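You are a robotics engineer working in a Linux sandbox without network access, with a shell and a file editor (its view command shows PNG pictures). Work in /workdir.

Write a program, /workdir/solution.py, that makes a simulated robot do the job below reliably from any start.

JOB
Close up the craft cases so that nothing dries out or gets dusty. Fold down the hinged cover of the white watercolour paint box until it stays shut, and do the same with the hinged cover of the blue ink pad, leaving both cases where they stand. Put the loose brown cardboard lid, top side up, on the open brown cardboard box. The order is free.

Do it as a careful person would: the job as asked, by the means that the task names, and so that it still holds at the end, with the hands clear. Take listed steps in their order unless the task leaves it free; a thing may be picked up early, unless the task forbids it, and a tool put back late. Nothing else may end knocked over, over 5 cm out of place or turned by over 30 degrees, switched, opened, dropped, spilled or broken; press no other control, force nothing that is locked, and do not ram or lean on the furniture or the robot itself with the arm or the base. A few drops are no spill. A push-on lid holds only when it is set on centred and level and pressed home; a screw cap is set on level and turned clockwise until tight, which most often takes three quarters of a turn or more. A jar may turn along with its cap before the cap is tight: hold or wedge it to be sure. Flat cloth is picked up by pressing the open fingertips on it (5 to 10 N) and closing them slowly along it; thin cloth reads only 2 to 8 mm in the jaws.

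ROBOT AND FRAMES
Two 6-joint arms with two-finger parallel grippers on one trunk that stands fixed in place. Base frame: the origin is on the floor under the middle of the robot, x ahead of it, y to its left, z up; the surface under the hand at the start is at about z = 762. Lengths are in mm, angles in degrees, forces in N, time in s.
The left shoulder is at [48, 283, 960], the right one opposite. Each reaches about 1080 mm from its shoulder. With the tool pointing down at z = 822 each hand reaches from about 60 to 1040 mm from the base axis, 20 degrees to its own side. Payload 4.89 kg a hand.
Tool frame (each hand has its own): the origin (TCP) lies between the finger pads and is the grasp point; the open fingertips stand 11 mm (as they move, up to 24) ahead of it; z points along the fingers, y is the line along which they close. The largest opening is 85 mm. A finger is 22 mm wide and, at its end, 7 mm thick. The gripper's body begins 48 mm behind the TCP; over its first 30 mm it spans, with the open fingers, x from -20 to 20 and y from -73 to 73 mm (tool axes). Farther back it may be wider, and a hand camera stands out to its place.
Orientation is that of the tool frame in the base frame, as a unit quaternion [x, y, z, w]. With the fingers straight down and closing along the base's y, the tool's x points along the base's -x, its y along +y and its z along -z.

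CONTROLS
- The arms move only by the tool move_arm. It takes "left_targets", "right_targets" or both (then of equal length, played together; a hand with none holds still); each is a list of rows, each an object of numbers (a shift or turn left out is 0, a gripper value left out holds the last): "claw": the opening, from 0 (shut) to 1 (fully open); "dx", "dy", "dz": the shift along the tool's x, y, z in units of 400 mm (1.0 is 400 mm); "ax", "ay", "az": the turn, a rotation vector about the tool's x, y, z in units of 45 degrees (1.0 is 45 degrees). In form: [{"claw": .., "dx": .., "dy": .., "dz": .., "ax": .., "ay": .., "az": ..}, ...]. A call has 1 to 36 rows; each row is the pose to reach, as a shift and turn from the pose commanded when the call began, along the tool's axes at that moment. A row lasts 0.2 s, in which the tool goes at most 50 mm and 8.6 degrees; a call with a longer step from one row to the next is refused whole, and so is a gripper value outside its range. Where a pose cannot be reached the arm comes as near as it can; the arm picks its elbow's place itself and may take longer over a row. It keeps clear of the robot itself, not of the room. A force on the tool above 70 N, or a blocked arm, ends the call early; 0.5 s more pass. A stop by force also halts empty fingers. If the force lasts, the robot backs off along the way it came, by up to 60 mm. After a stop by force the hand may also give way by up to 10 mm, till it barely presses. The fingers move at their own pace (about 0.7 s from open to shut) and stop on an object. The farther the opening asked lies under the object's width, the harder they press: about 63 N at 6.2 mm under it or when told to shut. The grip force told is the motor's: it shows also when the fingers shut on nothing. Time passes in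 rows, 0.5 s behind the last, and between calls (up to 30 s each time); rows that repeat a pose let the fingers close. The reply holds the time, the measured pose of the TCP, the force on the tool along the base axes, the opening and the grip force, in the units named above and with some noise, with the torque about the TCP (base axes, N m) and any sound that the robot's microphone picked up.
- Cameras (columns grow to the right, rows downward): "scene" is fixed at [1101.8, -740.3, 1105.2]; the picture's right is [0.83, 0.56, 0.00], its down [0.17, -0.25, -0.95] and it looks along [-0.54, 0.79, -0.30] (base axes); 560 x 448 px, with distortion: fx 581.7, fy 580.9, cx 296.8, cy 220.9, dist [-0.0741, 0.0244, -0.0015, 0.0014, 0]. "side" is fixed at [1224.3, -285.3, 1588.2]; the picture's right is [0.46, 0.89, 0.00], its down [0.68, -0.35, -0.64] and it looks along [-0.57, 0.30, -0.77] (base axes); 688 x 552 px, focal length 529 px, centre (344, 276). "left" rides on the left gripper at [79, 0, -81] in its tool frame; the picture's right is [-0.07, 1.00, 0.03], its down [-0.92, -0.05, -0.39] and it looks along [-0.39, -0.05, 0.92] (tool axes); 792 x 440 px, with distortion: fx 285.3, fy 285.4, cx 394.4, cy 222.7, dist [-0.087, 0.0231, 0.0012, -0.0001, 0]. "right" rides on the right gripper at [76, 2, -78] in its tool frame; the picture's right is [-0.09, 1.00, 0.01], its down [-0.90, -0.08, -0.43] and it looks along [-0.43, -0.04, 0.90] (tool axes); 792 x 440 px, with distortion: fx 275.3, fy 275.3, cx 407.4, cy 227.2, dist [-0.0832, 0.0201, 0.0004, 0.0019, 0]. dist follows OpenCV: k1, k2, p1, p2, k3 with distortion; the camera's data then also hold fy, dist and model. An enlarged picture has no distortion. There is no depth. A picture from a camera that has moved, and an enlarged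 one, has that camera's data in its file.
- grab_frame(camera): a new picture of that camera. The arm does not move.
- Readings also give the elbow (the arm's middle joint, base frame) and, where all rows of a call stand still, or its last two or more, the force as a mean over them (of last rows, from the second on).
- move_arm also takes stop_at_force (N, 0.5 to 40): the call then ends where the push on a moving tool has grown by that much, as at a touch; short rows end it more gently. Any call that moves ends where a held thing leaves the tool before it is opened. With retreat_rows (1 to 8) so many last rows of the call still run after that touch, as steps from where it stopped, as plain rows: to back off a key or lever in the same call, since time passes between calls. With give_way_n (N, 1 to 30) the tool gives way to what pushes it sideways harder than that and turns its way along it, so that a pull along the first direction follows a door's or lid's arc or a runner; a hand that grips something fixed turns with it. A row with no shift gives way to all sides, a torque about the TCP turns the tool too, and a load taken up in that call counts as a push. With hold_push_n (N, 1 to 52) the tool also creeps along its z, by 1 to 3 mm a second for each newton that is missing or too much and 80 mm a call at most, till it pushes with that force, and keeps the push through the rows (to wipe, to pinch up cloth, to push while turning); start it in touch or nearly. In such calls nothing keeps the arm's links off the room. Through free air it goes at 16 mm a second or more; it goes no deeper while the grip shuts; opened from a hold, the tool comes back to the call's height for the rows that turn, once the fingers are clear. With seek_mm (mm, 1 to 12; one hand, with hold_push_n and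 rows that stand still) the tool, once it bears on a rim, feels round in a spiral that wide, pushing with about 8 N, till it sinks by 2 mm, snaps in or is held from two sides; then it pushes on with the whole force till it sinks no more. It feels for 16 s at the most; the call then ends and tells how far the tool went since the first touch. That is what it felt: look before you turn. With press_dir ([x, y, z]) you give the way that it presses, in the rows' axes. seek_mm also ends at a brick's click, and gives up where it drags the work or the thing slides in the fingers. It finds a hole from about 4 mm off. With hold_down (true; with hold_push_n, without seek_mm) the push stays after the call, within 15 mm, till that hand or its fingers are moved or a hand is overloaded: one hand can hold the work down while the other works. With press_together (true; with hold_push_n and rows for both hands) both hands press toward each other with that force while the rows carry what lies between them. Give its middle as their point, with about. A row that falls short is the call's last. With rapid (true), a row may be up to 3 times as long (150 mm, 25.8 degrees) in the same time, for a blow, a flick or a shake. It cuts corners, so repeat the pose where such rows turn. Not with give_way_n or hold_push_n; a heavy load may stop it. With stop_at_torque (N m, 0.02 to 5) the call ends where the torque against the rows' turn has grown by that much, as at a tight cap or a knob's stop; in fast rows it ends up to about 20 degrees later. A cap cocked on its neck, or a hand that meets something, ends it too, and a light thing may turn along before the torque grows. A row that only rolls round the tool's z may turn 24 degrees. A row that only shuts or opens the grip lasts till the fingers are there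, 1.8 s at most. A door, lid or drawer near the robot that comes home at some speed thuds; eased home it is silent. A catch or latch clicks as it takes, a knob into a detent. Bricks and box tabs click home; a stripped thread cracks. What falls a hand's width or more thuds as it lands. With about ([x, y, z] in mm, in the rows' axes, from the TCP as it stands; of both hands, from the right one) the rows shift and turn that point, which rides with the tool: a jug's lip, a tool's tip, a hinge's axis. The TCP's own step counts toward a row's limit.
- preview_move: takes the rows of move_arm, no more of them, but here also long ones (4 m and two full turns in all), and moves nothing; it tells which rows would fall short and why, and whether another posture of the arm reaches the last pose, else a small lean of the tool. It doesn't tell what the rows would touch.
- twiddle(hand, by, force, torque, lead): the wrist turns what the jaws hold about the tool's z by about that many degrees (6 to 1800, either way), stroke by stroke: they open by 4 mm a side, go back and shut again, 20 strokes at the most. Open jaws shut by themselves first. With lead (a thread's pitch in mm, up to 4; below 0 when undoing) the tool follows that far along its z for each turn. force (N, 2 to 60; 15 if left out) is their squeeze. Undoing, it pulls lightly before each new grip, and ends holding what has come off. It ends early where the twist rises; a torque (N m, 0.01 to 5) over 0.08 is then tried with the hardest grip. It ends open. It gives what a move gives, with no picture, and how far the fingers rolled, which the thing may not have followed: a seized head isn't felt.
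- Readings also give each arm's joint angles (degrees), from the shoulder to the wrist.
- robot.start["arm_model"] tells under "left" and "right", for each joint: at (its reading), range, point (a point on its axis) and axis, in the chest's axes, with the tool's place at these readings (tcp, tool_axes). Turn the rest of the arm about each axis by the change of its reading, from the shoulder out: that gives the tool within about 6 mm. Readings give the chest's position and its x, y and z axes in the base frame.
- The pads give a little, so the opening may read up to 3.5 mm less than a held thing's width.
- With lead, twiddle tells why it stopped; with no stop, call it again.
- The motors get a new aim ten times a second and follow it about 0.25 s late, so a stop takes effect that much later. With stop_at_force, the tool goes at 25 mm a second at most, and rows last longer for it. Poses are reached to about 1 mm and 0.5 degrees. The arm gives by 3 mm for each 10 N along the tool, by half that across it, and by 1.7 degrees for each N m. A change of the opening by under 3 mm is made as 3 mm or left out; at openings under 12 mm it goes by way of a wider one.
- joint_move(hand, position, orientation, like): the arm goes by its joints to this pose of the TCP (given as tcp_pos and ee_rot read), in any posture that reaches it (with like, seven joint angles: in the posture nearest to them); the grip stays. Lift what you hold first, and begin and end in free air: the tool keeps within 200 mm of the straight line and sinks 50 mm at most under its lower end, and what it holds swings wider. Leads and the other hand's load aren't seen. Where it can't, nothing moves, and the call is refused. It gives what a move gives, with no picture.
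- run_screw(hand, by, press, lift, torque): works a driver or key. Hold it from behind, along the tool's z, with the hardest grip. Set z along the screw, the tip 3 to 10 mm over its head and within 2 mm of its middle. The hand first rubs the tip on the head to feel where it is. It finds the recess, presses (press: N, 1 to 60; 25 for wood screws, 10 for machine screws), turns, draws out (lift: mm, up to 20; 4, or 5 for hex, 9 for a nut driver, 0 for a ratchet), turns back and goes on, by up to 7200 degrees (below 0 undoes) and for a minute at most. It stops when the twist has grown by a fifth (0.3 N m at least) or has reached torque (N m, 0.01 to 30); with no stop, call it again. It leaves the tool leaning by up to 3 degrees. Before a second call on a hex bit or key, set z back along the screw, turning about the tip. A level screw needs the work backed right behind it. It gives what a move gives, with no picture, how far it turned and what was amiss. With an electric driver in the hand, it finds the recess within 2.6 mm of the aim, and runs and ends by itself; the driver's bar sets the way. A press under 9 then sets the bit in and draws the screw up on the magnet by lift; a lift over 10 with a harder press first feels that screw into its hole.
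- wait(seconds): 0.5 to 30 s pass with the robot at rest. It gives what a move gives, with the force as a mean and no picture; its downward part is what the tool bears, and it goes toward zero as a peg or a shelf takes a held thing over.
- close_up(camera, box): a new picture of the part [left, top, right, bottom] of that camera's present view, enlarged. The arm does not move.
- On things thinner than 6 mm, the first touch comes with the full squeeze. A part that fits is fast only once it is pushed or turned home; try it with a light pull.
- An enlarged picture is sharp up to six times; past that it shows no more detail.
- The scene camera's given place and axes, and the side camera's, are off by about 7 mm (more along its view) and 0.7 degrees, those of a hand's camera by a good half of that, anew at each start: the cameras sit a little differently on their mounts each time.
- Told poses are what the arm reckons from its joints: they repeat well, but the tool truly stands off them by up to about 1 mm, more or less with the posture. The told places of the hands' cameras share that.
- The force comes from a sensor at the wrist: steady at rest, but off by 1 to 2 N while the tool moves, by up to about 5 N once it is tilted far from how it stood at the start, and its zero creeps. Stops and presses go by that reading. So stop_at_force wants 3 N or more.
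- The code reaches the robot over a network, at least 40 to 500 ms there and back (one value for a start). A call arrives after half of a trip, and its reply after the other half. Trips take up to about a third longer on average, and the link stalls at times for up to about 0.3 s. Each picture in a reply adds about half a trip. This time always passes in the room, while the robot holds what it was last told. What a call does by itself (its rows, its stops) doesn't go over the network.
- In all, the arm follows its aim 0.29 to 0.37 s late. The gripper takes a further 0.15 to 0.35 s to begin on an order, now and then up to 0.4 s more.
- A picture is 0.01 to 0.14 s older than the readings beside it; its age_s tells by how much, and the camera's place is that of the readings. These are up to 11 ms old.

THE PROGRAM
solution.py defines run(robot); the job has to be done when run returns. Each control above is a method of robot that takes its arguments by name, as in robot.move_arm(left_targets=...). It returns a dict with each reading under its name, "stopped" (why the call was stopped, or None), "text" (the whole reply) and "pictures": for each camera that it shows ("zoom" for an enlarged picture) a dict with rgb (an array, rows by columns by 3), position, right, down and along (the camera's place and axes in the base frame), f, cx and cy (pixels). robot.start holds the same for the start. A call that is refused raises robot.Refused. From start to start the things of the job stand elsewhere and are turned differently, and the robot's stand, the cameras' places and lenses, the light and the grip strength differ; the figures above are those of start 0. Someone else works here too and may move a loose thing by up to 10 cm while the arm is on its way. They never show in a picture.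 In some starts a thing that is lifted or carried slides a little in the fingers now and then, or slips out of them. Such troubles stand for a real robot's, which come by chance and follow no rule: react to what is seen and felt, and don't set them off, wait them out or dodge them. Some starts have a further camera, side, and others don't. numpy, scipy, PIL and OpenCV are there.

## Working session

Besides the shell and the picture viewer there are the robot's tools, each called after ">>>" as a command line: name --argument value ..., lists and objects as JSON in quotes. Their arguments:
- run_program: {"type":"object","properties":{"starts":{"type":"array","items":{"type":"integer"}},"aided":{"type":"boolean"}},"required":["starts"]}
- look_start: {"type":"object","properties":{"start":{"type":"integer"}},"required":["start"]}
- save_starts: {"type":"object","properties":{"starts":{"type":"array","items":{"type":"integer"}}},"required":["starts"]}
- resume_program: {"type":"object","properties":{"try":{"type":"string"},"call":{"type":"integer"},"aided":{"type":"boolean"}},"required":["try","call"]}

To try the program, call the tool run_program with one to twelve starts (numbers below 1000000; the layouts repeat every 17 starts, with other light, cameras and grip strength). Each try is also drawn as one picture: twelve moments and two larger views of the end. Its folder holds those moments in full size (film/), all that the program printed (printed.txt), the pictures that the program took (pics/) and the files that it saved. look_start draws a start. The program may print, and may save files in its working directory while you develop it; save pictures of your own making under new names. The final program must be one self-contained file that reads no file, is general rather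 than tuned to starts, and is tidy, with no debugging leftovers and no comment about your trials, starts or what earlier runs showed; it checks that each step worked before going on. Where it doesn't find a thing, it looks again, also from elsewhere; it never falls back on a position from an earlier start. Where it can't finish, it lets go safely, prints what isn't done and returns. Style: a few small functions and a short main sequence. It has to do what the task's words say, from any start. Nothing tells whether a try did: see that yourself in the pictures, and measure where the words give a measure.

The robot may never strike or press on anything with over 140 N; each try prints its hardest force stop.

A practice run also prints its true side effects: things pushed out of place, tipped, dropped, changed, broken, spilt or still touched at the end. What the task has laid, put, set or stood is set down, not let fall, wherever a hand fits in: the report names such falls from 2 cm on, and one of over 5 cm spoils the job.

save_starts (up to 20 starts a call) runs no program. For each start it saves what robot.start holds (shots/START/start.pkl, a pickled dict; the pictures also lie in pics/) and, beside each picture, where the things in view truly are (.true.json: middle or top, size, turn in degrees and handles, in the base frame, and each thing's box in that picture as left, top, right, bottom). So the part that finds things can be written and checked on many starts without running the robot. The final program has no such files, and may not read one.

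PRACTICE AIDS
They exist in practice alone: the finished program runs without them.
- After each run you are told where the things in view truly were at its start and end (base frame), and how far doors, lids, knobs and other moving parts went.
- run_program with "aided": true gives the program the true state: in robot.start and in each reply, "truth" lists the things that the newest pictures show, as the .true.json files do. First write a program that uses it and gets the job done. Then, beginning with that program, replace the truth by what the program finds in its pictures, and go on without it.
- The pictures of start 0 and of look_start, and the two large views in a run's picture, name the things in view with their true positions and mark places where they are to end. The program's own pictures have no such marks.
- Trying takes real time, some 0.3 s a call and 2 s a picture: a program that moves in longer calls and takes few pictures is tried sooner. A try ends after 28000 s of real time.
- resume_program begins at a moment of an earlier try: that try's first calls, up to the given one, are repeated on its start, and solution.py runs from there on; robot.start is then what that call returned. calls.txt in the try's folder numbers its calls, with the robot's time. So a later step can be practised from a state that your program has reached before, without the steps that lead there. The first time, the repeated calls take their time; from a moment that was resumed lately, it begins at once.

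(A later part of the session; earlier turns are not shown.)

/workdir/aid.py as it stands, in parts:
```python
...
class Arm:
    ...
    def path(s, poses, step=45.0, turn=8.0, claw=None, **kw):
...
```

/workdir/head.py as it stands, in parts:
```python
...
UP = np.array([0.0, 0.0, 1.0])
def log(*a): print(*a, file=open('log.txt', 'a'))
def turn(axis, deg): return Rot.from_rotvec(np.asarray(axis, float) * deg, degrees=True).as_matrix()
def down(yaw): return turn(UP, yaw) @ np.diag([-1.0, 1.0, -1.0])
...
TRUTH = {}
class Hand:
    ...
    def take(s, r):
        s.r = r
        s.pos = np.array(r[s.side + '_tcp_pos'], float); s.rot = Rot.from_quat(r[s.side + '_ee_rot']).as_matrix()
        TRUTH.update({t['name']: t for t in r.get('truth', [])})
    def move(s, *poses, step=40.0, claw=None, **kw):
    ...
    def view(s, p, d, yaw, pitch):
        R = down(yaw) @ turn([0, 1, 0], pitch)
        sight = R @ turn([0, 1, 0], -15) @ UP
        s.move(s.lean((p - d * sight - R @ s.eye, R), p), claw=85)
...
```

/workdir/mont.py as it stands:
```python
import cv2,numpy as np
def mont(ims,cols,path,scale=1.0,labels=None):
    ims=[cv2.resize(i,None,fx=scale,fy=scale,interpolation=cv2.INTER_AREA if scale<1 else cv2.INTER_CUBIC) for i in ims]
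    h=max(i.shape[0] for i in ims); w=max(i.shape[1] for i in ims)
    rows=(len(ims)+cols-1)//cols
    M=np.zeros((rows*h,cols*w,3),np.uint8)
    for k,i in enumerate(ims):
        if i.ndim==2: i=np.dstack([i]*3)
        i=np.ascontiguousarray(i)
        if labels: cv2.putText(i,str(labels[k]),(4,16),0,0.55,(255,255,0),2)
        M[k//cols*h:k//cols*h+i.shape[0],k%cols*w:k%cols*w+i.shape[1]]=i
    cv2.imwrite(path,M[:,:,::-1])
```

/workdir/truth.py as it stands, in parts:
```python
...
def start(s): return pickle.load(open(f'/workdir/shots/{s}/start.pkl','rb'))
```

```bash
cd /workdir && cat runs/013_start5/log.txt | cut -c1-900; cat runs/013_start5/printed.txt | tail
```

```text
{'stop_at_force': 3} 94.3 [724.1, -77.3, 808.9] [0.6, -0.2, 1.9] [0.03, 0.08, 0.03] stopped in row 7 (right hand): the force on the tool changed by as much as was asked; the commanded pose now lies on the row's line, as far along as the tool got None 3.7 [749.0, -76.0, 772.0]
{'name': 'paint box lid', 'centre': [748.0, -76.0, 781.0], 'handles': [[718.0, -77.0, 782.0]], 'moves': 'turns', 'axis': [-0.02, 1.0, 0.0], 'pivot': [779.0, -76.0, 774.0], 'now': 3.7, 'shut_open': [0.0, 180.0]}
{'hold_push_n': 20} 97.1 [723.9, -77.4, 807.8] [-4.3, -2.0, 18.6] [-0.02, 0.12, 0.02] None None 3.2 [749.0, -76.0, 772.0]
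time: 97.1
left_tcp_pos: [679.1, 449.8, 1090.4]
left_ee_rot: [0.0, 1.0, 0.0, 0.001]
left_contact_force: [0.1, -0.1, -0.1]
left_mean force: [0.17, -0.25, -0.27]
left_moment: [0.02, 0.0, -0.01]
left_opening: 85.3
left_finger_force: 0.2
left_joint angles: [-15.2, 15.8, 0.0, 79.6, 95.4, 90.0, -15.2]
lef
{'hold_push_n': 30} 99.8 [724.2, -77.3, 807.4] [-7.6, -3.3, 30.4] [-0.03, 0.18, 0.01] None None 2.9 [750.0, -76.0, 772.0]
time: 99.8
left_tcp_pos: [679.2, 449.8, 1090.7]
left_ee_rot: [0.0, 1.0, 0.0, 0.001]
left_contact_force: [0.3, -0.4, -0.5]
left_mean force: [0.18, -0.25, -0.28]
left_moment: [0.06, 0.04, 0.01]
left_opening: 85.3
left_finger_force: 0.0
left_joint angles: [-15.2, 15.8, 0.0, 79.6, 95.4, 90.0, -15.2]
lef
{'hold_push_n': 38} 102.5 [724.9, -77.1, 807.3] [-7.4, -3.3, 37.6] [0.01, 0.18, 0.03] None None 2.7 [750.0, -76.0, 772.0]
time: 102.5
left_tcp_pos: [679.0, 449.8, 1090.8]
left_ee_rot: [0.0, 1.0, 0.0, 0.001]
left_contact_force: [0.2, -0.6, -0.3]
left_mean force: [0.16, -0.25, -0.3]
left_moment: [0.1, 0.03, -0.01]
left_opening: 85.3
left_finger_force: 0.0
left_joint angles: [-15.2, 15.8, 0.0, 79.6, 95.4, 90.0, -15.2]
lef
{'hold_push_n': 45} 105.3 [725.3, -76.9, 807.1] [-9.9, -4.0, 45.4] [-0.05, 0.21, 0.02] None None 2.4 [751.0, -76.0, 772.0]
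time: 105.3
left_tcp_pos: [678.7, 449.8, 1091.0]
left_ee_rot: [0.0, 1.0, 0.0, 0.001]
left_contact_force: [0.2, -0.3, -0.2]
left_mean force: [0.15, -0.23, -0.27]
left_moment: [0.03, 0.05, 0.0]
left_opening: 85.3
left_finger_force: 0.0
left_joint angles: [-15.2, 15.8, 0.0, 79.6, 95.4, 90.0, -15.2]
lef
{'hold_push_n': 52} 108.0 [725.5, -76.7, 806.7] [-9.9, -3.7, 52.7] [-0.03, 0.2, 0.0] None None 2.2 [751.0, -75.0, 772.0]
time: 108.0
left_tcp_pos: [678.5, 449.9, 1091.2]
left_ee_rot: [0.0, 1.0, 0.0, 0.001]
left_contact_force: [0.2, -0.1, -0.1]
left_mean force: [0.19, -0.24, -0.27]
left_moment: [0.01, 0.02, -0.01]
left_opening: 85.3
left_finger_force: 0.0
left_joint angles: [-15.2, 15.8, 0.0, 79.6, 95.4, 90.0, -15.2]
l
{} 109.6 [723.6, -76.7, 859.7] [0.0, 0.1, 0.5] [0.01, 0.02, -0.01] None None 3.7 [750.0, -76.0, 772.0]
```

```bash
cd /workdir && cat > solution.py <<'EOF'
exec(open('/workdir/head.py').read()) if False else None
EOF
cat head.py > solution.py; cat >> solution.py <<'EOF'
def run(robot):
    g = robot.grab_frame(camera='right')
    st = robot.start
    st['pictures'] = g['pictures']
    st['arm_model'] = {'right': {'point': [[60, -420, 0]]}}
    st['chest position'] = [0, 0, 960]
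    R = Hand(robot, 'right')
    R.move((R.pos + 80 * UP, R.rot))
    c = np.array([718, -77, 778.])
    R.view(c, 150, 0, -45)
    cam = robot.grab_frame(camera='right')['pictures']['right']
    d = c - cam['position']; x = cam['cx'] + cam['f'] * (d @ cam['right']) / (d @ cam['along']); y = cam['cy'] + cam['f'] * (d @ cam['down']) / (d @ cam['along'])
    robot.close_up(camera='right', box=[int(x - 70), int(y - 40), int(x + 70), int(y + 40)])
    robot.close_up(camera='right', box=[int(x - 200), int(y - 110), int(x + 200), int(y + 110)])
EOF
python - <<'EOF'
import pickle,sys
sys.path.insert(0,'/workdir')
from mont import mont
ims=[];lb=[]
for s in (5,9):
    D=pickle.load(open(f'/workdir/runs/011_start{s}/data.pkl','rb'))
    for v in D['views']:
        if v['tag'] in('paint box cal',): ims.append(v['cam']['rgb']); lb.append(f"{s} {v['tag']}")
mont(ims,2,'/workdir/v/a.png',1.0,lb)
EOF
```

```text
(no output)
```

>>> resume_program --try "011_start5" --call 51

```text
start 5: the program ran to its end; ended at 98 s after 6 calls; force stops 0; side effects: none; picture: runs/014_start5/film.png
truly, at the start (base frame, mm): gift box lid middle [631.0, 419.0, 775.0], turned 3.0 degrees; gift box middle [741.0, 208.0, 787.0], turned 82.0 degrees; ink pad lid middle [797.0, -325.0, 810.0], turned to 100.2 degrees (shut 0.0, open 180.0); paint box lid middle [785.0, -75.0, 804.0], turned to 100.2 degrees (shut 0.0, open 180.0); ink pad middle [750.0, -326.0, 774.0], turned -89.0 degrees; paint box middle [744.0, -76.0, 772.0], turned -89.0 degrees; pen cap middle [861.0, 282.0, 773.0], turned -170.0 degrees; felt pen middle [851.0, 335.0, 773.0], turned -170.0 degrees; glue cap middle [970.0, -391.0, 841.0], turned -89.0 degrees; peg's sprung half middle [960.0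, 286.0, 777.0], turned to -0.0 degrees (shut 0.0, open 14.0); clothes peg middle [959.0, 292.0, 771.0], turned -82.0 degrees; glue stick middle [970.0, -391.0, 810.0], turned -89.0 degrees; paper circle middle [907.0, -473.0, 767.0], its own corners [[887.0, -454.0, 767.0], [888.0, -492.0, 767.0], [926.0, -491.0, 767.0], [925.0, -453.0, 767.0]], 100% lying open
truly, at the end (base frame, mm): gift box lid middle [631.0, 419.0, 775.0], turned 3.0 degrees; gift box middle [741.0, 208.0, 787.0], turned 82.0 degrees; ink pad lid middle [752.0, -327.0, 780.0], turned to -0.0 degrees (shut 0.0, open 180.0); paint box lid middle [748.0, -76.0, 782.0], turned to 4.7 degrees (shut 0.0, open 180.0); paint box middle [749.0, -76.0, 772.0], turned -89.0 degrees; ink pad middle [753.0, -327.0, 774.0], turned -89.0 degrees; folded paper strip middle [966.0, -53.0, 770.0], its own corners [[860.0, -83.0, 767.0], [1012.0, -59.0, 769.0], [1043.0, -25.0, 770.0], [858.0, -55.0, 767.0]], 94% lying open; paper strip middle [1013.0, -216.0, 767.0], its own corners [[1103.0, -96.0, 768.0], [906.0, -319.0, 767.0], [924.0, -337.0, 767.0], [1121.0, -113.0, 768.0]], 100% lying open; folded paper strip middle [1030.0, 18.0, 772.0], its own corners [[1025.0, 102.0, 770.0], [1010.0, -61.0, 769.0], [1040.0, -25.0, 769.0], [1059.0, 125.0, 767.0]], 94% lying open; paper strip middle [1007.0, 88.0, 768.0], its own corners [[1156.0, 80.0, 768.0], [862.0, 122.0, 769.0], [858.0, 96.0, 768.0], [1151.0, 54.0, 768.0]], 100% lying open; paper strip middle [1010.0, 98.0, 767.0], its own corners [[1158.0, 112.0, 769.0], [861.0, 107.0, 767.0], [862.0, 81.0, 768.0], [1159.0, 90.0, 769.0]], 100% lying open; felt pen middle [851.0, 335.0, 773.0], turned -170.0 degrees; paper strip middle [1009.0, 126.0, 767.0],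 its own corners [[1158.0, 140.0, 768.0], [861.0, 136.0, 768.0], [861.0, 110.0, 768.0], [1158.0, 114.0, 768.0]], 100% lying open; paper strip middle [1009.0, 152.0, 768.0], its own corners [[1157.0, 164.0, 768.0], [860.0, 162.0, 769.0], [861.0, 136.0, 768.0], [1158.0, 142.0, 767.0]], 100% lying open; paper strip middle [1057.0, 63.0, 768.0], its own corners [[1203.0, 36.0, 768.0], [919.0, 119.0, 771.0], [912.0, 90.0, 770.0], [1196.0, 8.0, 768.0]], 100% lying open; paper strip middle [1069.0, -194.0, 767.0], its own corners [[1159.0, -76.0, 768.0], [959.0, -296.0, 768.0], [979.0, -313.0, 767.0], [1178.0, -94.0, 767.0]], 100% lying open
truly, parts that move: ink pad lid turns from 0 (shut) to 180 (open) degrees: 100.2 at the start, -0 to 100.2 on the way, -0 at the end; paint box lid turns from 0 (shut) to 180 (open) degrees: 100.2 at the start, 4.7 to 100.2 on the way, 4.7 at the end; peg's sprung half turns from 0 (shut) to 14 (open) degrees: -0 at the start, -0 to -0 on the way, -0 at the end
```

View /workdir/v/a.png

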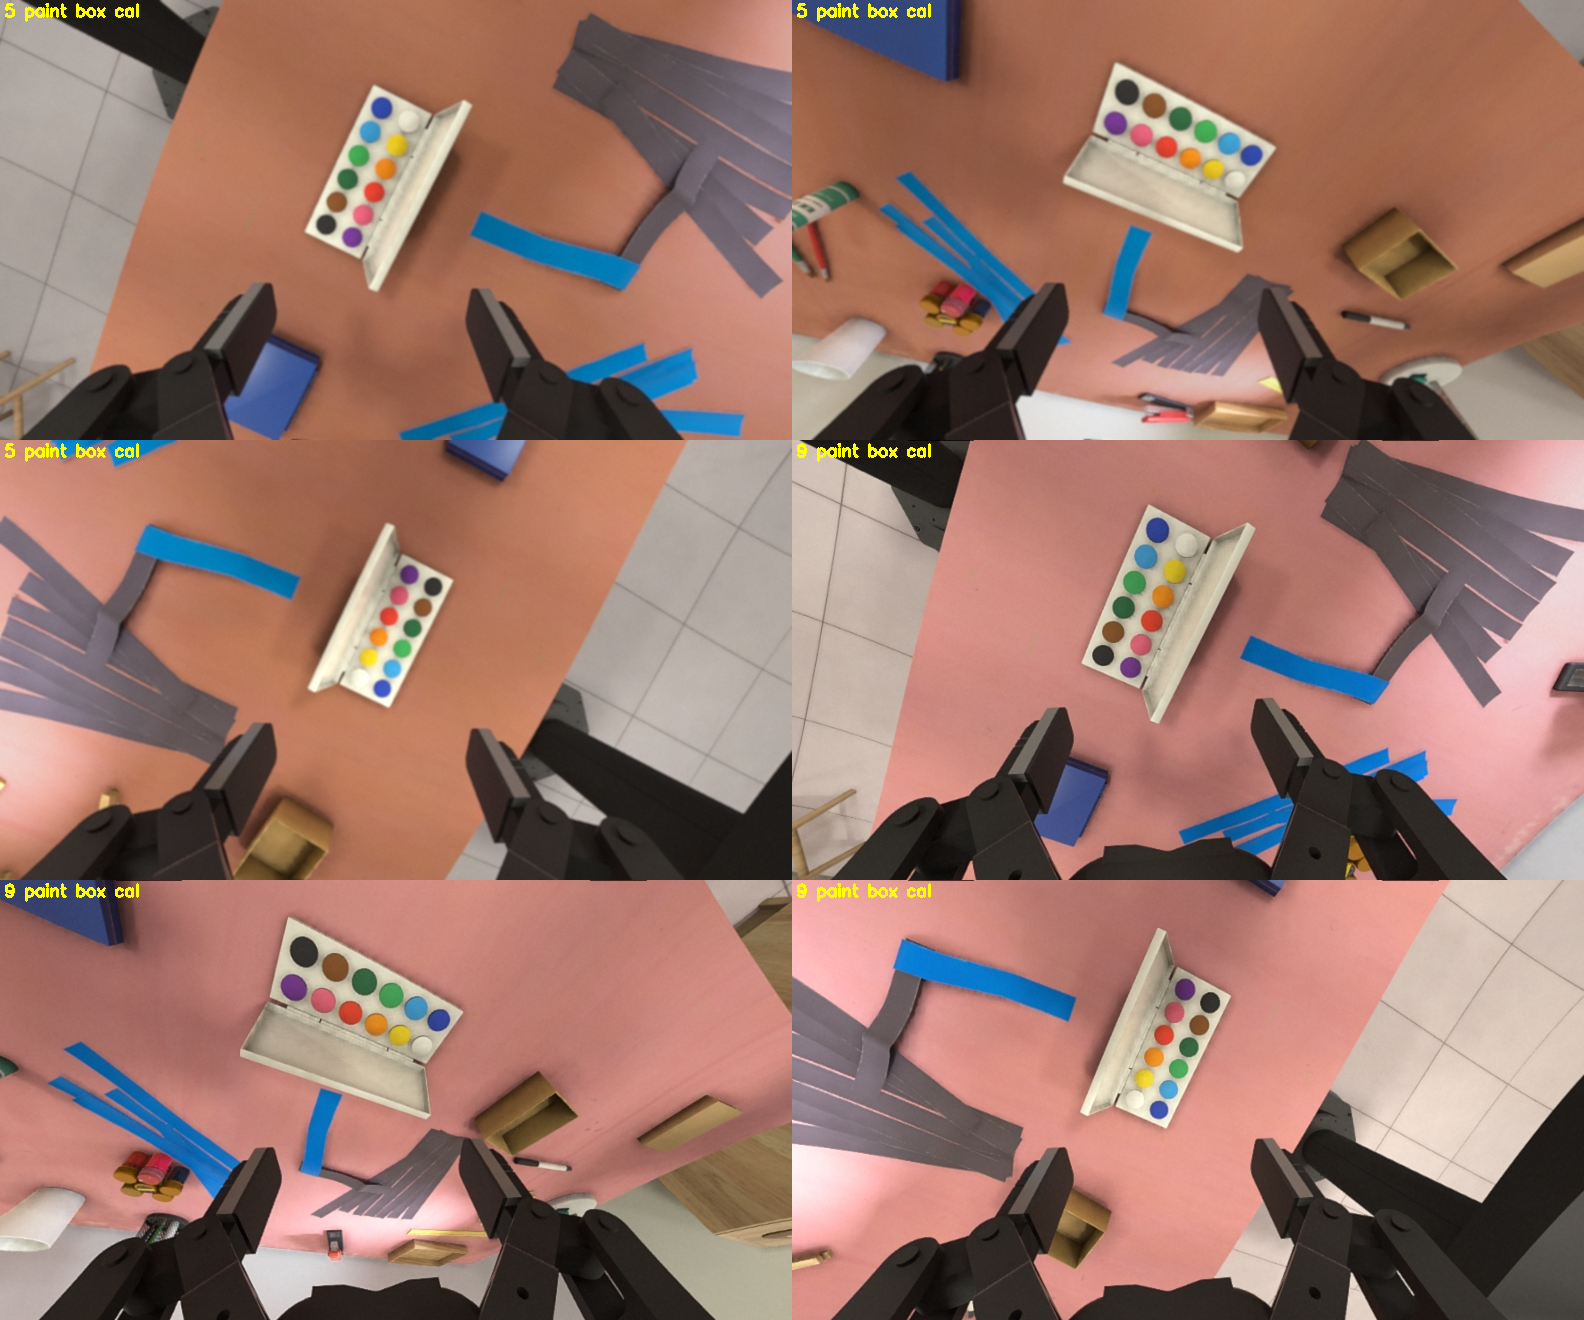

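```bash
cd /workdir && ls runs/014_start5/pics; python - <<'EOF'
import glob,sys,numpy as np
from PIL import Image
from mont import mont
fs=sorted(glob.glob('runs/014_start5/pics/*zoom*.png'))
ims=[np.array(Image.open(f).convert('RGB').resize((792,440))) for f in fs[-2:]]
mont(ims,2,'v/a.png',1.0,['a','b'])
EOF
```

```text
069_right.json
069_right.png
073_right.json
073_right.png
074_zoom.json
074_zoom.png
075_zoom.json
075_zoom.png
```

View /workdir/v/a.png

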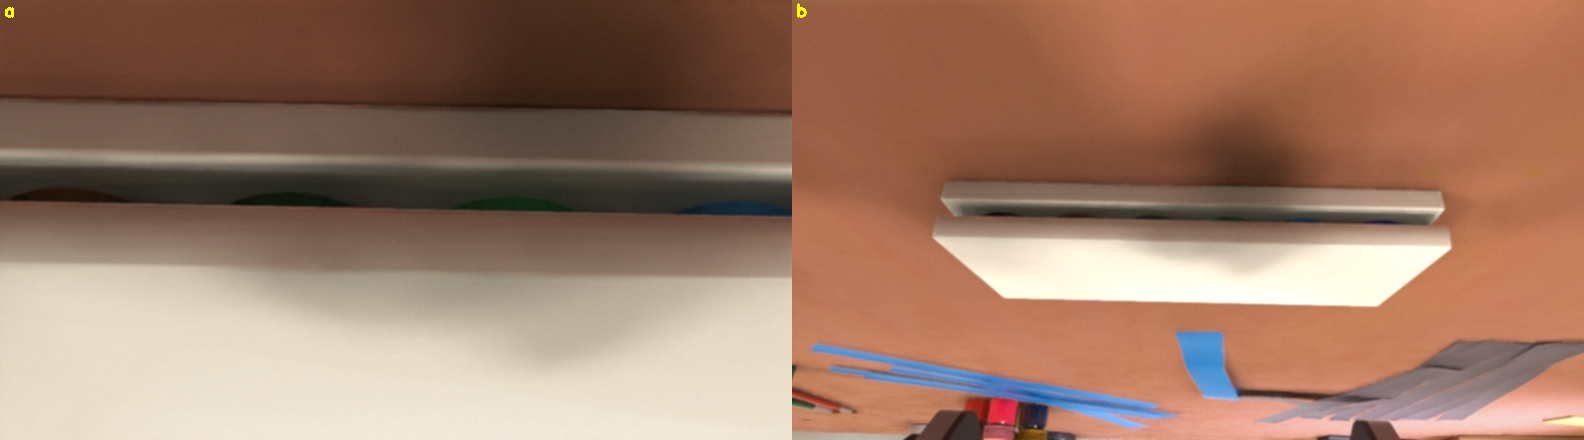

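```bash
cd /workdir && cat head.py > solution.py; cat >> solution.py <<'EOF'
def run(robot):
    def go(rows, **kw):
        r = robot.move_arm(right_targets=rows, **kw)
        g = robot.grab_frame(camera='right')
        t = {t['name']: t for t in g['truth']}
        log(kw, r['time'], r['right_tcp_pos'], r['right_contact_force'], r['right_moment'], r['stopped'], r.get('heard'), t['paint box lid']['now'], t['paint box']['centre'])
        return r, t
    R = Rot.from_quat(robot.start['right_ee_rot']).as_matrix()
    d = R.T @ [-10, 0, 0] / 400
    go([dict(dx=float(d[0]), dy=float(d[1]))])
    r, t = go([{'dz': k / 400} for k in range(2, 16, 2)], stop_at_force=3)
    for f in (20, 38, 45, 52):
        r, t = go([{}] * 6, hold_push_n=f)
        if t['paint box lid']['now'] < 1: break
    else:
        for k in range(4):
            r, t = go([{'dz': 1.2 / 400}] * 3)
            if t['paint box lid']['now'] < 1: break
    r, t = go([{}] * 6, hold_push_n=4)
    go([{'dz': -0.1}, {'dz': -0.2}])
EOF
```

```text
(no output)
```

>>> resume_program --try "011_start5" --call 51 --aided true

```text
start 5: the program ran to its end; ended at 116 s after 24 calls; force stops 0; side effects: paint box was pushed out of place; picture: runs/015_start5/film.png
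truly, at the start (base frame, mm): gift box lid middle [631.0, 419.0, 775.0], turned 3.0 degrees; gift box middle [741.0, 208.0, 787.0], turned 82.0 degrees; ink pad lid middle [797.0, -325.0, 810.0], turned to 100.2 degrees (shut 0.0, open 180.0); paint box lid middle [785.0, -75.0, 804.0], turned to 100.2 degrees (shut 0.0, open 180.0); ink pad middle [750.0, -326.0, 774.0], turned -89.0 degrees; paint box middle [744.0, -76.0, 772.0], turned -89.0 degrees; pen cap middle [861.0, 282.0, 773.0], turned -170.0 degrees; felt pen middle [851.0, 335.0, 773.0], turned -170.0 degrees; glue cap middle [970.0, -391.0, 841.0], turned -89.0 degrees; peg's sprung half middle [960.0, 286.0, 777.0], turned to -0.0 degrees (shut 0.0, open 14.0); clothes peg middle [959.0, 292.0, 771.0], turned -82.0 degrees; glue stick middle [970.0, -391.0, 810.0], turned -89.0 degrees; paper circle middle [907.0, -473.0, 767.0], its own corners [[887.0, -454.0, 767.0], [888.0, -492.0, 767.0], [926.0, -491.0, 767.0], [925.0, -453.0, 767.0]], 100% lying open
truly, at the end (base frame, mm): gift box lid middle [631.0, 419.0, 775.0], turned 3.0 degrees; gift box middle [741.0, 208.0, 787.0], turned 82.0 degrees; ink pad lid middle [752.0, -327.0, 780.0], turned to -0.0 degrees (shut 0.0, open 180.0); paint box lid middle [871.0, -73.0, 781.0], turned to 3.7 degrees (shut 0.0, open 180.0); paint box middle [872.0, -73.0, 772.0], turned -88.0 degrees; ink pad middle [753.0, -327.0, 774.0], turned -89.0 degrees; folded paper strip middle [1006.0, -61.0, 771.0], its own corners [[908.0, -110.0, 767.0], [1052.0, -57.0, 769.0], [1076.0, -18.0, 770.0], [901.0, -84.0, 767.0]], 96% lying open; paper strip middle [1013.0, -216.0, 767.0], its own corners [[1103.0, -96.0, 768.0], [906.0, -319.0, 767.0], [924.0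, -337.0, 767.0], [1121.0, -113.0, 768.0]], 100% lying open; paper strip middle [1007.0, 88.0, 768.0], its own corners [[1156.0, 80.0, 768.0], [862.0, 122.0, 769.0], [858.0, 96.0, 768.0], [1151.0, 54.0, 768.0]], 100% lying open; paper strip middle [1010.0, 98.0, 767.0], its own corners [[1158.0, 112.0, 769.0], [861.0, 107.0, 767.0], [862.0, 81.0, 768.0], [1159.0, 90.0, 769.0]], 100% lying open; folded paper strip middle [1055.0, 22.0, 772.0], its own corners [[1034.0, 103.0, 770.0], [1051.0, -60.0, 769.0], [1073.0, -18.0, 769.0], [1062.0, 132.0, 767.0]], 94% lying open; paper strip middle [1009.0, 126.0, 767.0], its own corners [[1158.0, 141.0, 768.0], [861.0, 136.0, 768.0], [861.0, 110.0, 768.0], [1158.0, 114.0, 768.0]], 100% lying open; felt pen middle [851.0, 335.0, 773.0], turned -170.0 degrees; paper strip middle [1009.0, 152.0, 768.0], its own corners [[1157.0, 164.0, 768.0], [860.0, 162.0, 769.0], [861.0, 136.0, 768.0], [1158.0, 142.0, 767.0]], 100% lying open; paper strip middle [1057.0, 63.0, 768.0], its own corners [[1203.0, 36.0, 768.0], [919.0, 119.0, 771.0], [912.0, 90.0, 770.0], [1196.0, 8.0, 768.0]], 100% lying open; paper strip middle [1069.0, -194.0, 767.0], its own corners [[1159.0, -76.0, 768.0], [959.0, -296.0, 768.0], [979.0, -313.0, 767.0], [1178.0, -94.0, 767.0]], 100% lying open
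truly, parts that move: ink pad lid turns from 0 (shut) to 180 (open) degrees: 100.2 at the start, -0 to 100.2 on the way, -0 at the end; paint box lid turns from 0 (shut) to 180 (open) degrees: 100.2 at the start, 3.1 to 100.2 on the way, 3.7 at the end; peg's sprung half turns from 0 (shut) to 14 (open) degrees: -0 at the start, -0 to -0 on the way, -0 at the end
```

```bash
cd /workdir && cat runs/015_start5/log.txt | cut -c1-300; cat runs/015_start5/printed.txt | tail
```

```text
{} 93.3 [713.9, -77.0, 817.3] [-0.2, -0.2, -0.5] [0.04, -0.02, 0.01] None None 4.7 [749.0, -76.0, 772.0]
{'stop_at_force': 3} 95.7 [714.2, -77.1, 808.9] [-0.2, 0.2, 1.6] [-0.02, 0.01, 0.01] stopped in row 7 (right hand): the force on the tool changed by as much as was asked; the commanded pose now lies on the row's line, as far along as the tool got None 3.7 [749.0, -76.0, 772.0]
{'hold_push_n': 20} 98.0 [714.8, -76.8, 805.9] [-5.0, -2.2, 20.1] [0.01, 0.0, 0.0] None None 3.1 [750.0, -76.0, 772.0]
{'hold_push_n': 38} 100.3 [714.4, -77.3, 790.6] [-11.4, -5.2, 36.9] [-0.02, 0.25, -0.01] None None 3.7 [872.0, -73.0, 772.0]
{'hold_push_n': 45} 102.6 [714.4, -77.3, 790.6] [-13.9, -6.3, 45.1] [-0.04, 0.29, -0.01] None None 3.7 [872.0, -73.0, 772.0]
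{'hold_push_n': 52} 105.0 [714.4, -77.3, 790.5] [-15.5, -6.8, 51.5] [-0.07, 0.35, 0.01] None None 3.7 [872.0, -73.0, 772.0]
{} 106.7 [714.4, -77.3, 790.5] [-16.5, -7.4, 55.5] [-0.08, 0.39, 0.0] None None 3.7 [872.0, -73.0, 772.0]
{} 108.4 [714.4, -77.3, 790.5] [-17.3, -7.7, 57.2] [-0.08, 0.38, 0.01] None None 3.7 [872.0, -73.0, 772.0]
{} 110.2 [714.4, -77.3, 790.5] [-17.9, -7.8, 59.4] [-0.1, 0.4, 0.0] None None 3.7 [872.0, -73.0, 772.0]
{} 111.9 [714.4, -77.3, 790.5] [-18.5, -8.1, 61.6] [-0.1, 0.4, 0.0] None None 3.7 [872.0, -73.0, 772.0]
{'hold_push_n': 4} 114.4 [714.6, -77.3, 790.6] [-1.6, -0.5, 3.9] [0.01, -0.01, 0.0] None None 3.7 [872.0, -73.0, 772.0]
{} 115.9 [714.4, -77.1, 869.5] [-0.2, -0.2, -0.3] [0.02, -0.03, 0.0] None None 3.7 [872.0, -73.0, 772.0]
```

```bash
cd /workdir && cat head.py > solution.py; cat >> solution.py <<'EOF'
def run(robot):
    R = Rot.from_quat(robot.start['right_ee_rot']).as_matrix()
    def go(d, n=1, **kw):
        d = R.T @ d / 400
        r = robot.move_arm(right_targets=[dict(zip(('dx', 'dy', 'dz'), map(float, d * (k + 1) / n))) for k in range(n)], **kw)
        g = robot.grab_frame(camera='right')
        t = {t['name']: t for t in g['truth']}
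        log(kw, r['time'], r['right_tcp_pos'], r['right_contact_force'], r['right_moment'], r['stopped'], r.get('heard'), t['paint box lid']['now'], t['paint box']['centre'])
        return r, t
    go(np.array([3., 0, 0]))
    r, t = go(np.array([0, 0, -14.]), 7, stop_at_force=3)
    for f in (12, 24, 36, 46, 54, 60, 65, 66, 66):
        r, t = go((np.array(r['right_contact_force']) - [0, 0, f]) / [5, 5, 2.4], 3)
        if t['paint box lid']['now'] < 1: break
    for f in (30, 10, 4, 4):
        r, t = go((np.array(r['right_contact_force']) - [0, 0, f]) / [5, 5, 2.4], 3)
    go(np.array([0, 0, 40.]), 3)
EOF
```

```text
(no output)
```

>>> resume_program --try "011_start5" --call 51 --aided true

```text
start 5: the program ran to its end; ended at 116 s after 26 calls; force stops 1, the hardest at 161 N; side effects: none; picture: runs/016_start5/film.png
truly, at the start (base frame, mm): gift box lid middle [631.0, 419.0, 775.0], turned 3.0 degrees; gift box middle [741.0, 208.0, 787.0], turned 82.0 degrees; ink pad lid middle [797.0, -325.0, 810.0], turned to 100.2 degrees (shut 0.0, open 180.0); paint box lid middle [785.0, -75.0, 804.0], turned to 100.2 degrees (shut 0.0, open 180.0); ink pad middle [750.0, -326.0, 774.0], turned -89.0 degrees; paint box middle [744.0, -76.0, 772.0], turned -89.0 degrees; pen cap middle [861.0, 282.0, 773.0], turned -170.0 degrees; felt pen middle [851.0, 335.0, 773.0], turned -170.0 degrees; glue cap middle [970.0, -391.0, 841.0], turned -89.0 degrees; peg's sprung half middle [960.0, 286.0, 777.0], turned to -0.0 degrees (shut 0.0, open 14.0); clothes peg middle [959.0, 292.0, 771.0], turned -82.0 degrees; glue stick middle [970.0, -391.0, 810.0], turned -89.0 degrees; paper circle middle [907.0, -473.0, 767.0], its own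 corners [[887.0, -454.0, 767.0], [888.0, -492.0, 767.0], [926.0, -491.0, 767.0], [925.0, -453.0, 767.0]], 100% lying open
truly, at the end (base frame, mm): gift box lid middle [631.0, 419.0, 775.0], turned 3.0 degrees; gift box middle [741.0, 208.0, 787.0], turned 82.0 degrees; ink pad lid middle [752.0, -327.0, 780.0], turned to -0.0 degrees (shut 0.0, open 180.0); paint box lid middle [749.0, -76.0, 779.0], turned to -0.0 degrees (shut 0.0, open 180.0); paint box middle [750.0, -76.0, 772.0], turned -89.0 degrees; folded paper strip middle [966.0, -53.0, 770.0], its own corners [[860.0, -83.0, 767.0], [1012.0, -59.0, 769.0], [1043.0, -25.0, 770.0], [858.0, -55.0, 767.0]], 94% lying open; ink pad middle [753.0, -327.0, 774.0], turned -89.0 degrees; folded paper strip middle [1030.0, 18.0, 772.0], its own corners [[1025.0, 102.0, 770.0], [1010.0, -61.0, 769.0], [1040.0, -25.0, 769.0], [1059.0, 125.0, 767.0]], 94% lying open; paper strip middle [1013.0, -216.0, 767.0], its own corners [[1103.0, -96.0, 768.0], [906.0, -319.0, 767.0], [924.0, -337.0, 767.0], [1121.0, -113.0, 768.0]], 100% lying open; paper strip middle [1007.0, 88.0, 768.0], its own corners [[1156.0, 80.0, 768.0], [862.0, 122.0, 769.0], [858.0, 96.0, 768.0], [1151.0, 54.0, 768.0]], 100% lying open; paper strip middle [1010.0, 98.0, 767.0], its own corners [[1158.0, 112.0, 769.0], [861.0, 107.0, 767.0], [862.0, 81.0, 768.0], [1159.0, 90.0, 769.0]], 100% lying open; paper strip middle [1009.0, 126.0, 767.0], its own corners [[1158.0, 140.0, 768.0], [861.0, 136.0, 768.0], [861.0, 110.0, 768.0], [1158.0, 114.0, 768.0]], 100% lying open; paper strip middle [1057.0, 63.0, 768.0], its own corners [[1203.0, 36.0, 768.0], [919.0, 119.0, 771.0], [912.0, 90.0, 770.0], [1196.0, 8.0, 768.0]], 100% lying open; paper strip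 middle [1009.0, 152.0, 768.0], its own corners [[1157.0, 164.0, 768.0], [860.0, 162.0, 769.0], [861.0, 136.0, 768.0], [1158.0, 142.0, 767.0]], 100% lying open; paper strip middle [1069.0, -194.0, 767.0], its own corners [[1159.0, -76.0, 768.0], [959.0, -296.0, 768.0], [979.0, -313.0, 767.0], [1178.0, -94.0, 767.0]], 100% lying open; paper strip middle [1003.0, 162.0, 768.0], its own corners [[1146.0, 195.0, 768.0], [854.0, 151.0, 768.0], [859.0, 125.0, 769.0], [1153.0, 169.0, 767.0]], 100% lying open
truly, parts that move: ink pad lid turns from 0 (shut) to 180 (open) degrees: 100.2 at the start, -0 to 100.2 on the way, -0 at the end; paint box lid turns from 0 (shut) to 180 (open) degrees: 100.2 at the start, -0 to 100.2 on the way, -0 at the end; peg's sprung half turns from 0 (shut) to 14 (open) degrees: -0 at the start, -0 to -0 on the way, -0 at the end
```

```bash
cd /workdir && cat runs/016_start5/log.txt | cut -c1-200; cat runs/016_start5/printed.txt | tail
```

```text
{} 93.3 [727.2, -76.8, 816.8] [-0.3, -0.2, -0.2] [0.02, -0.02, -0.01] None None 4.7 [749.0, -76.0, 772.0]
{'stop_at_force': 3} 95.7 [727.5, -76.9, 808.4] [0.1, 0.4, 1.3] [-0.05, -0.04, 0.01] stopped in row 7 (right hand): the force on the tool changed by as much as was asked; the commanded pose now lies o
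{} 97.4 [727.4, -76.9, 808.0] [-2.2, -0.5, 7.9] [-0.05, 0.01, 0.01] None None 3.5 [749.0, -76.0, 772.0]
{} 99.1 [726.8, -77.1, 807.9] [-2.3, -0.7, 19.7] [0.0, 0.04, 0.02] None None 3.2 [749.0, -76.0, 772.0]
{} 100.9 [726.8, -77.1, 807.4] [-5.9, -2.4, 33.7] [-0.02, 0.16, 0.02] None None 2.8 [749.0, -76.0, 772.0]
{} 102.6 [726.9, -76.9, 807.2] [-3.3, -0.4, 41.7] [-0.02, 0.06, 0.0] None None 2.6 [749.0, -76.0, 772.0]
{} 104.3 [726.9, -76.8, 806.9] [-4.9, -3.3, 51.0] [-0.09, 0.13, 0.01] None None 2.4 [749.0, -76.0, 772.0]
{} 106.2 [727.4, -77.0, 805.1] [-2.0, 0.4, 6.6] [-0.01, 0.04, 0.01] stopped in row 3 (right hand): the force on the tool passed its limit at 161 N (the readings are from after the stop); the commanded
{} 107.9 [727.9, -76.9, 804.7] [-4.9, -1.7, 23.0] [-0.08, 0.09, 0.0] None None -0.0 [751.0, -76.0, 772.0]
{} 109.8 [728.2, -76.9, 804.9] [0.1, 0.7, 12.8] [-0.01, -0.04, 0.0] None None -0.0 [752.0, -76.0, 772.0]
{} 111.5 [727.7, -76.8, 805.1] [1.6, 0.8, 6.8] [0.02, -0.05, 0.01] None None -0.0 [751.0, -76.0, 772.0]
{} 113.4 [727.2, -77.2, 804.9] [-0.5, 0.0, 5.1] [-0.02, -0.04, 0.02] None None -0.0 [750.0, -76.0, 772.0]
{} 115.2 [726.8, -77.2, 843.5] [-0.4, -0.2, 0.2] [0.02, -0.05, 0.0] None None -0.0 [750.0, -76.0, 772.0]
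```

```bash
cd /workdir && cat > presstest.py <<'EOF'
def run(robot):
    st = robot.start
    g = robot.grab_frame(camera='right')
    st['pictures'] = g['pictures']; st['arm_model'] = {'right': {'point': [[60, -420, 0]]}}; st['chest position'] = [0, 0, 960]
    R = Hand(robot, 'right'); R.take(g)
    t = TRUTH['paint box lid']; piv = np.array(t['pivot']); v = np.array(t['axis']); v /= np.linalg.norm(v); u = np.cross(v, UP)
    D = TRUTH['paint box']['size'][1]
    edge = piv - (D - 2) * u + 12 * UP
    R0 = turn(v, TILT) @ down(np.degrees(np.arctan2(u[1], u[0])))
    ahead = np.interp(OPEN, [0, 25, 60, 85], [24, 23, 18.5, 11.3])
    p = edge + INSET * u - ahead * R0[:, 2]
    R.move((R.pos + 40 * UP, R.rot), (p + 40 * UP, R0), (p + 10 * UP, R0), claw=OPEN)
    def say():
        R.say(''); R.take(robot.grab_frame(camera='right')); log('      ', TRUTH['paint box lid']['now'], TRUTH['paint box']['centre'], R.r['right_moment'])
    R.move((p - 10 * UP, R0), step=2, stop_at_force=3); say()
    def push(f):
        d = R.aim[1].T @ ((np.array(R.r['right_contact_force']) - [0, 0, f]) / [5, 5, K]) / 400
        R.take(robot.move_arm(right_targets=[dict(zip(('dx', 'dy', 'dz'), map(float, d * (k + 1) / 4))) for k in range(4)])); say()
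    for f in (12, 24, 36, 44, 48, 52, 56, 60, 64):
        push(f)
        if TRUTH['paint box lid']['now'] < 1: break
    R.aim = R.pos, R.rot
    R.move((R.pos + 80 * UP, R0))
    R.move(([400, -400, 950], down(0))); robot.grab_frame(camera='right')
EOF
(cat head.py; echo "TILT, OPEN, INSET, K = 0, 70, 4, 2.4"; cat presstest.py) > solution.py
```

```text
(no output)
```

>>> resume_program --try "011_start5" --call 51 --aided true

```text
start 5: the program crashed; ended at 93 s after 1 calls; force stops 0; side effects: the hand isn't clear of paint box lid; picture: runs/017_start5/film.png
truly, at the start (base frame, mm): gift box lid middle [631.0, 419.0, 775.0], turned 3.0 degrees; gift box middle [741.0, 208.0, 787.0], turned 82.0 degrees; ink pad lid middle [797.0, -325.0, 810.0], turned to 100.2 degrees (shut 0.0, open 180.0); paint box lid middle [785.0, -75.0, 804.0], turned to 100.2 degrees (shut 0.0, open 180.0); ink pad middle [750.0, -326.0, 774.0], turned -89.0 degrees; paint box middle [744.0, -76.0, 772.0], turned -89.0 degrees; pen cap middle [861.0, 282.0, 773.0], turned -170.0 degrees; felt pen middle [851.0, 335.0, 773.0], turned -170.0 degrees; glue cap middle [970.0, -391.0, 841.0], turned -89.0 degrees; peg's sprung half middle [960.0, 286.0, 777.0], turned to -0.0 degrees (shut 0.0, open 14.0); clothes peg middle [959.0, 292.0, 771.0], turned -82.0 degrees; glue stick middle [970.0, -391.0, 810.0], turned -89.0 degrees; paper circle middle [907.0, -473.0, 767.0], its own corners [[887.0, -454.0, 767.0], [888.0, -492.0, 767.0], [926.0, -491.0, 767.0], [925.0, -453.0, 767.0]], 100% lying open
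truly, at the end (base frame, mm): gift box lid middle [631.0, 419.0, 775.0], turned 3.0 degrees; gift box middle [741.0, 208.0, 787.0], turned 82.0 degrees; ink pad lid middle [752.0, -327.0, 780.0], turned to -0.0 degrees (shut 0.0, open 180.0); paint box lid middle [748.0, -76.0, 782.0], turned to 4.7 degrees (shut 0.0, open 180.0); paint box middle [749.0, -76.0, 772.0], turned -89.0 degrees; folded paper strip middle [966.0, -53.0, 770.0], its own corners [[860.0, -83.0, 767.0], [1012.0, -59.0, 769.0], [1043.0, -25.0, 770.0], [858.0, -55.0, 767.0]], 94% lying open; ink pad middle [753.0, -327.0, 774.0], turned -89.0 degrees; paper strip middle [1013.0, -216.0, 767.0], its own corners [[1103.0, -96.0, 768.0], [906.0, -319.0, 767.0], [924.0, -337.0, 767.0], [1121.0, -113.0, 768.0]], 100% lying open; folded paper strip middle [1030.0, 18.0, 772.0], its own corners [[1025.0, 102.0, 770.0], [1010.0, -61.0, 769.0], [1040.0, -25.0, 769.0], [1059.0, 125.0, 767.0]], 94% lying open; paper strip middle [1007.0, 88.0, 768.0], its own corners [[1156.0, 80.0, 768.0], [862.0, 122.0, 769.0], [858.0, 96.0, 768.0], [1151.0, 54.0, 768.0]], 100% lying open; paper strip middle [1010.0, 98.0, 767.0], its own corners [[1158.0, 112.0, 769.0], [861.0, 107.0, 767.0], [862.0, 81.0, 768.0], [1159.0, 90.0, 769.0]], 100% lying open; paper strip middle [1009.0, 126.0, 767.0], its own corners [[1158.0, 140.0, 768.0], [861.0, 136.0, 768.0], [861.0, 110.0, 768.0], [1158.0, 114.0, 768.0]], 100% lying open; paper strip middle [1057.0, 63.0, 768.0], its own corners [[1203.0, 36.0, 768.0], [919.0, 119.0, 771.0], [912.0, 90.0, 770.0], [1196.0, 8.0, 768.0]], 100% lying open; paper strip middle [1009.0, 152.0, 768.0], its own corners [[1157.0, 164.0, 768.0], [860.0, 162.0, 769.0], [861.0, 136.0, 768.0], [1158.0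, 142.0, 767.0]], 100% lying open; paper strip middle [1069.0, -194.0, 767.0], its own corners [[1159.0, -76.0, 768.0], [959.0, -296.0, 768.0], [979.0, -313.0, 767.0], [1178.0, -94.0, 767.0]], 100% lying open; paper strip middle [1003.0, 162.0, 768.0], its own corners [[1146.0, 195.0, 768.0], [854.0, 151.0, 768.0], [859.0, 125.0, 769.0], [1153.0, 169.0, 767.0]], 100% lying open
truly, parts that move: ink pad lid turns from 0 (shut) to 180 (open) degrees: 100.2 at the start, -0 to 100.2 on the way, -0 at the end; paint box lid turns from 0 (shut) to 180 (open) degrees: 100.2 at the start, 4.7 to 100.2 on the way, 4.7 at the end; peg's sprung half turns from 0 (shut) to 14 (open) degrees: -0 at the start, -0 to -0 on the way, -0 at the end
Traceback (most recent call last):
  File "solution.py", line 68, in run
    R = Hand(robot, 'right'); R.take(g)
                              ~~~~~~^^^
  File "solution.py", line 21, in take
    s.pos = np.array(r[s.side + '_tcp_pos'], float); s.rot = Rot.from_quat(r[s.side + '_ee_rot']).as_matrix()
                     ~^^^^^^^^^^^^^^^^^^^^^
KeyError: 'right_tcp_pos'
```

```bash
cd /workdir && cat runs/017_start5/log.txt | cut -c1-200; cat runs/017_start5/printed.txt | tail
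```

```text
  File "<frozen runpy>", line 88, in _run_code
  File "solution.py", line 68, in run
    R = Hand(robot, 'right'); R.take(g)
                              ~~~~~~^^^
  File "solution.py", line 21, in take
    s.pos = np.array(r[s.side + '_tcp_pos'], float); s.rot = Rot.from_quat(r[s.side + '_ee_rot']).as_matrix()
                     ~^^^^^^^^^^^^^^^^^^^^^
KeyError: 'right_tcp_pos'cat: runs/017_start5/log.txt: No such file or directory
```

```bash
cd /workdir && sed -i "s/R = Hand(robot, 'right'); R.take(g)/R = Hand(robot, 'right'); R.snap('')/; s/R.take(robot.grab_frame(camera='right'));/R.snap('');/" presstest.py && (cat head.py; echo "TILT, OPEN, INSET, K = 0, 70, 4, 2.4"; cat presstest.py) > solution.py
```

```text
(no output)
```

>>> resume_program --try "011_start5" --call 51 --aided true

```text
start 5: the program ran to its end; ended at 118 s after 20 calls; force stops 0; side effects: none; picture: runs/018_start5/film.png
truly, at the start (base frame, mm): gift box lid middle [631.0, 419.0, 775.0], turned 3.0 degrees; gift box middle [741.0, 208.0, 787.0], turned 82.0 degrees; ink pad lid middle [797.0, -325.0, 810.0], turned to 100.2 degrees (shut 0.0, open 180.0); paint box lid middle [785.0, -75.0, 804.0], turned to 100.2 degrees (shut 0.0, open 180.0); ink pad middle [750.0, -326.0, 774.0], turned -89.0 degrees; paint box middle [744.0, -76.0, 772.0], turned -89.0 degrees; pen cap middle [861.0, 282.0, 773.0], turned -170.0 degrees; felt pen middle [851.0, 335.0, 773.0], turned -170.0 degrees; glue cap middle [970.0, -391.0, 841.0], turned -89.0 degrees; peg's sprung half middle [960.0, 286.0, 777.0], turned to -0.0 degrees (shut 0.0, open 14.0); clothes peg middle [959.0, 292.0, 771.0], turned -82.0 degrees; glue stick middle [970.0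, -391.0, 810.0], turned -89.0 degrees; paper circle middle [907.0, -473.0, 767.0], its own corners [[887.0, -454.0, 767.0], [888.0, -492.0, 767.0], [926.0, -491.0, 767.0], [925.0, -453.0, 767.0]], 100% lying open
truly, at the end (base frame, mm): gift box lid middle [631.0, 419.0, 775.0], turned 3.0 degrees; gift box middle [741.0, 208.0, 787.0], turned 82.0 degrees; ink pad lid middle [752.0, -327.0, 780.0], turned to -0.0 degrees (shut 0.0, open 180.0); paint box lid middle [749.0, -76.0, 779.0], turned to -0.0 degrees (shut 0.0, open 180.0); felt pen middle [851.0, 335.0, 773.0], turned -170.0 degrees; ink pad middle [753.0, -327.0, 774.0], turned -89.0 degrees; pen cap middle [861.0, 282.0, 773.0], turned -170.0 degrees; lamp switch middle [935.0, 559.0, 794.0], turned to 12.0 degrees (shut -12.0, open 12.0); work lamp middle [945.0, 600.0, 917.0], turned -60.0 degrees
truly, parts that move: ink pad lid turns from 0 (shut) to 180 (open) degrees: 100.2 at the start, -0 to 100.2 on the way, -0 at the end; paint box lid turns from 0 (shut) to 180 (open) degrees: 100.2 at the start, -0 to 100.2 on the way, -0 at the end; peg's sprung half turns from 0 (shut) to 14 (open) degrees: -0 at the start, -0 to -0 on the way, -0 at the end; lamp switch turns from -12 (shut) to 12 (open) degrees: 12 at the start, 12 to 12 on the way, 12 at the end
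```

```bash
cd /workdir && d=$(ls -d runs/* | tail -1); cat $d/log.txt | cut -c1-200; cat $d/printed.txt | tail
```

```text
 98.8 [720.7 -77.2 801.3] err [0. 0. 0.] [0. 0. 0.] F [-0.1, -0.2, 2.1] open 70.3 0.4  row 8 (right hand): the force on the tool chang 
       3.7 [750.0, -76.0, 772.0] [0.01, 0.01, 0.04]
 100.8 [720.6 -77.1 800.8] err [-0.1  0.1 -0.5] [ 0.  -0.1 -0. ] F [-2.2, -0.6, 8.1] open 70.3 2.3  
       3.5 [750.0, -76.0, 772.0] [-0.01, 0.03, 0.04]
 103.4 [720.7 -76.8 800.8] err [ 0.   0.4 -0.5] [ 0.  -0.5  0.1] F [-3.9, -1.6, 20.5] open 69.5 8.7  
       3.1 [750.0, -76.0, 772.0] [0.01, 0.09, 0.05]
 106.6 [721.8 -76.3 797. ] err [ 1.1  0.9 -4.3] [ 0.1 -0.9  0.1] F [-2.8, -0.7, 10.4] open 71.6 3.4  row 4 (right hand): the held thing left the too 
       1.7 [751.0, -76.0, 772.0] [-0.04, 0.0, 0.0]
 109.3 [723.1 -75.8 795.8] err [ 2.4  1.4 -5.5] [-0.1 -1.4  0.1] F [-4.3, -2.3, 35.0] open 73.3 19.0  
       1.6 [752.0, -75.0, 772.0] [-0.08, 0.03, 0.01]
 111.2 [723.7 -75.7 794.5] err [ 3.   1.5 -6.8] [ 0.1 -1.5  0.1] F [-5.1, -1.2, 42.8] open 73.9 24.0  
       1.1 [753.0, -75.0, 772.0] [-0.02, 0.05, -0.01]
 113.2 [723.7 -75.9 793.2] err [ 3.   1.3 -8.1] [ 0.4 -2.1  0.1] F [0.3, -0.6, 45.8] open 74.3 26.1  click
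       -0.0 [753.0, -75.0, 772.0] [0.02, -0.05, 0.01]
```

```bash
cd /workdir && python - <<'EOF'
s=open('presstest.py').read()
s=s.replace("""    for f in (12, 24, 36, 44, 48, 52, 56, 60, 64):
        push(f)
""","""    for f in (12, 24, 32, 38, 44, 48, 52):
        R.take(robot.move_arm(right_targets=[{}] * 6, hold_push_n=f)); say()
""")
open('presstest2.py','w').write(s)
EOF
(cat head.py; echo "TILT, OPEN, INSET, K = 0, 85, 5, 2.4"; cat presstest2.py) > solution.py
```

```text
(no output)
```

>>> resume_program --try "011_start5" --call 51 --aided true

```text
start 5: the program ran to its end; ended at 120 s after 22 calls; force stops 0; side effects: none; picture: runs/019_start5/film.png
truly, at the start (base frame, mm): gift box lid middle [631.0, 419.0, 775.0], turned 3.0 degrees; gift box middle [741.0, 208.0, 787.0], turned 82.0 degrees; ink pad lid middle [797.0, -325.0, 810.0], turned to 100.2 degrees (shut 0.0, open 180.0); paint box lid middle [785.0, -75.0, 804.0], turned to 100.2 degrees (shut 0.0, open 180.0); ink pad middle [750.0, -326.0, 774.0], turned -89.0 degrees; paint box middle [744.0, -76.0, 772.0], turned -89.0 degrees; pen cap middle [861.0, 282.0, 773.0], turned -170.0 degrees; felt pen middle [851.0, 335.0, 773.0], turned -170.0 degrees; glue cap middle [970.0, -391.0, 841.0], turned -89.0 degrees; peg's sprung half middle [960.0, 286.0, 777.0], turned to -0.0 degrees (shut 0.0, open 14.0); clothes peg middle [959.0, 292.0, 771.0], turned -82.0 degrees; glue stick middle [970.0, -391.0, 810.0], turned -89.0 degrees; paper circle middle [907.0, -473.0, 767.0], its own corners [[887.0, -454.0, 767.0], [888.0, -492.0, 767.0], [926.0, -491.0, 767.0], [925.0, -453.0, 767.0]], 100% lying open
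truly, at the end (base frame, mm): gift box lid middle [631.0, 419.0, 775.0], turned 3.0 degrees; gift box middle [741.0, 208.0, 787.0], turned 82.0 degrees; ink pad lid middle [752.0, -327.0, 780.0], turned to -0.0 degrees (shut 0.0, open 180.0); paint box lid middle [749.0, -76.0, 779.0], turned to -0.0 degrees (shut 0.0, open 180.0); felt pen middle [851.0, 335.0, 773.0], turned -170.0 degrees; ink pad middle [753.0, -327.0, 774.0], turned -89.0 degrees; pen cap middle [861.0, 282.0, 773.0], turned -170.0 degrees; lamp switch middle [935.0, 559.0, 794.0], turned to 12.0 degrees (shut -12.0, open 12.0); work lamp middle [945.0, 600.0, 917.0], turned -60.0 degrees
truly, parts that move: ink pad lid turns from 0 (shut) to 180 (open) degrees: 100.2 at the start, -0 to 100.2 on the way, -0 at the end; paint box lid turns from 0 (shut) to 180 (open) degrees: 100.2 at the start, -0 to 100.2 on the way, -0 at the end; peg's sprung half turns from 0 (shut) to 14 (open) degrees: -0 at the start, -0 to -0 on the way, -0 at the end; lamp switch turns from -12 (shut) to 12 (open) degrees: 12 at the start, 12 to 12 on the way, 12 at the end
```

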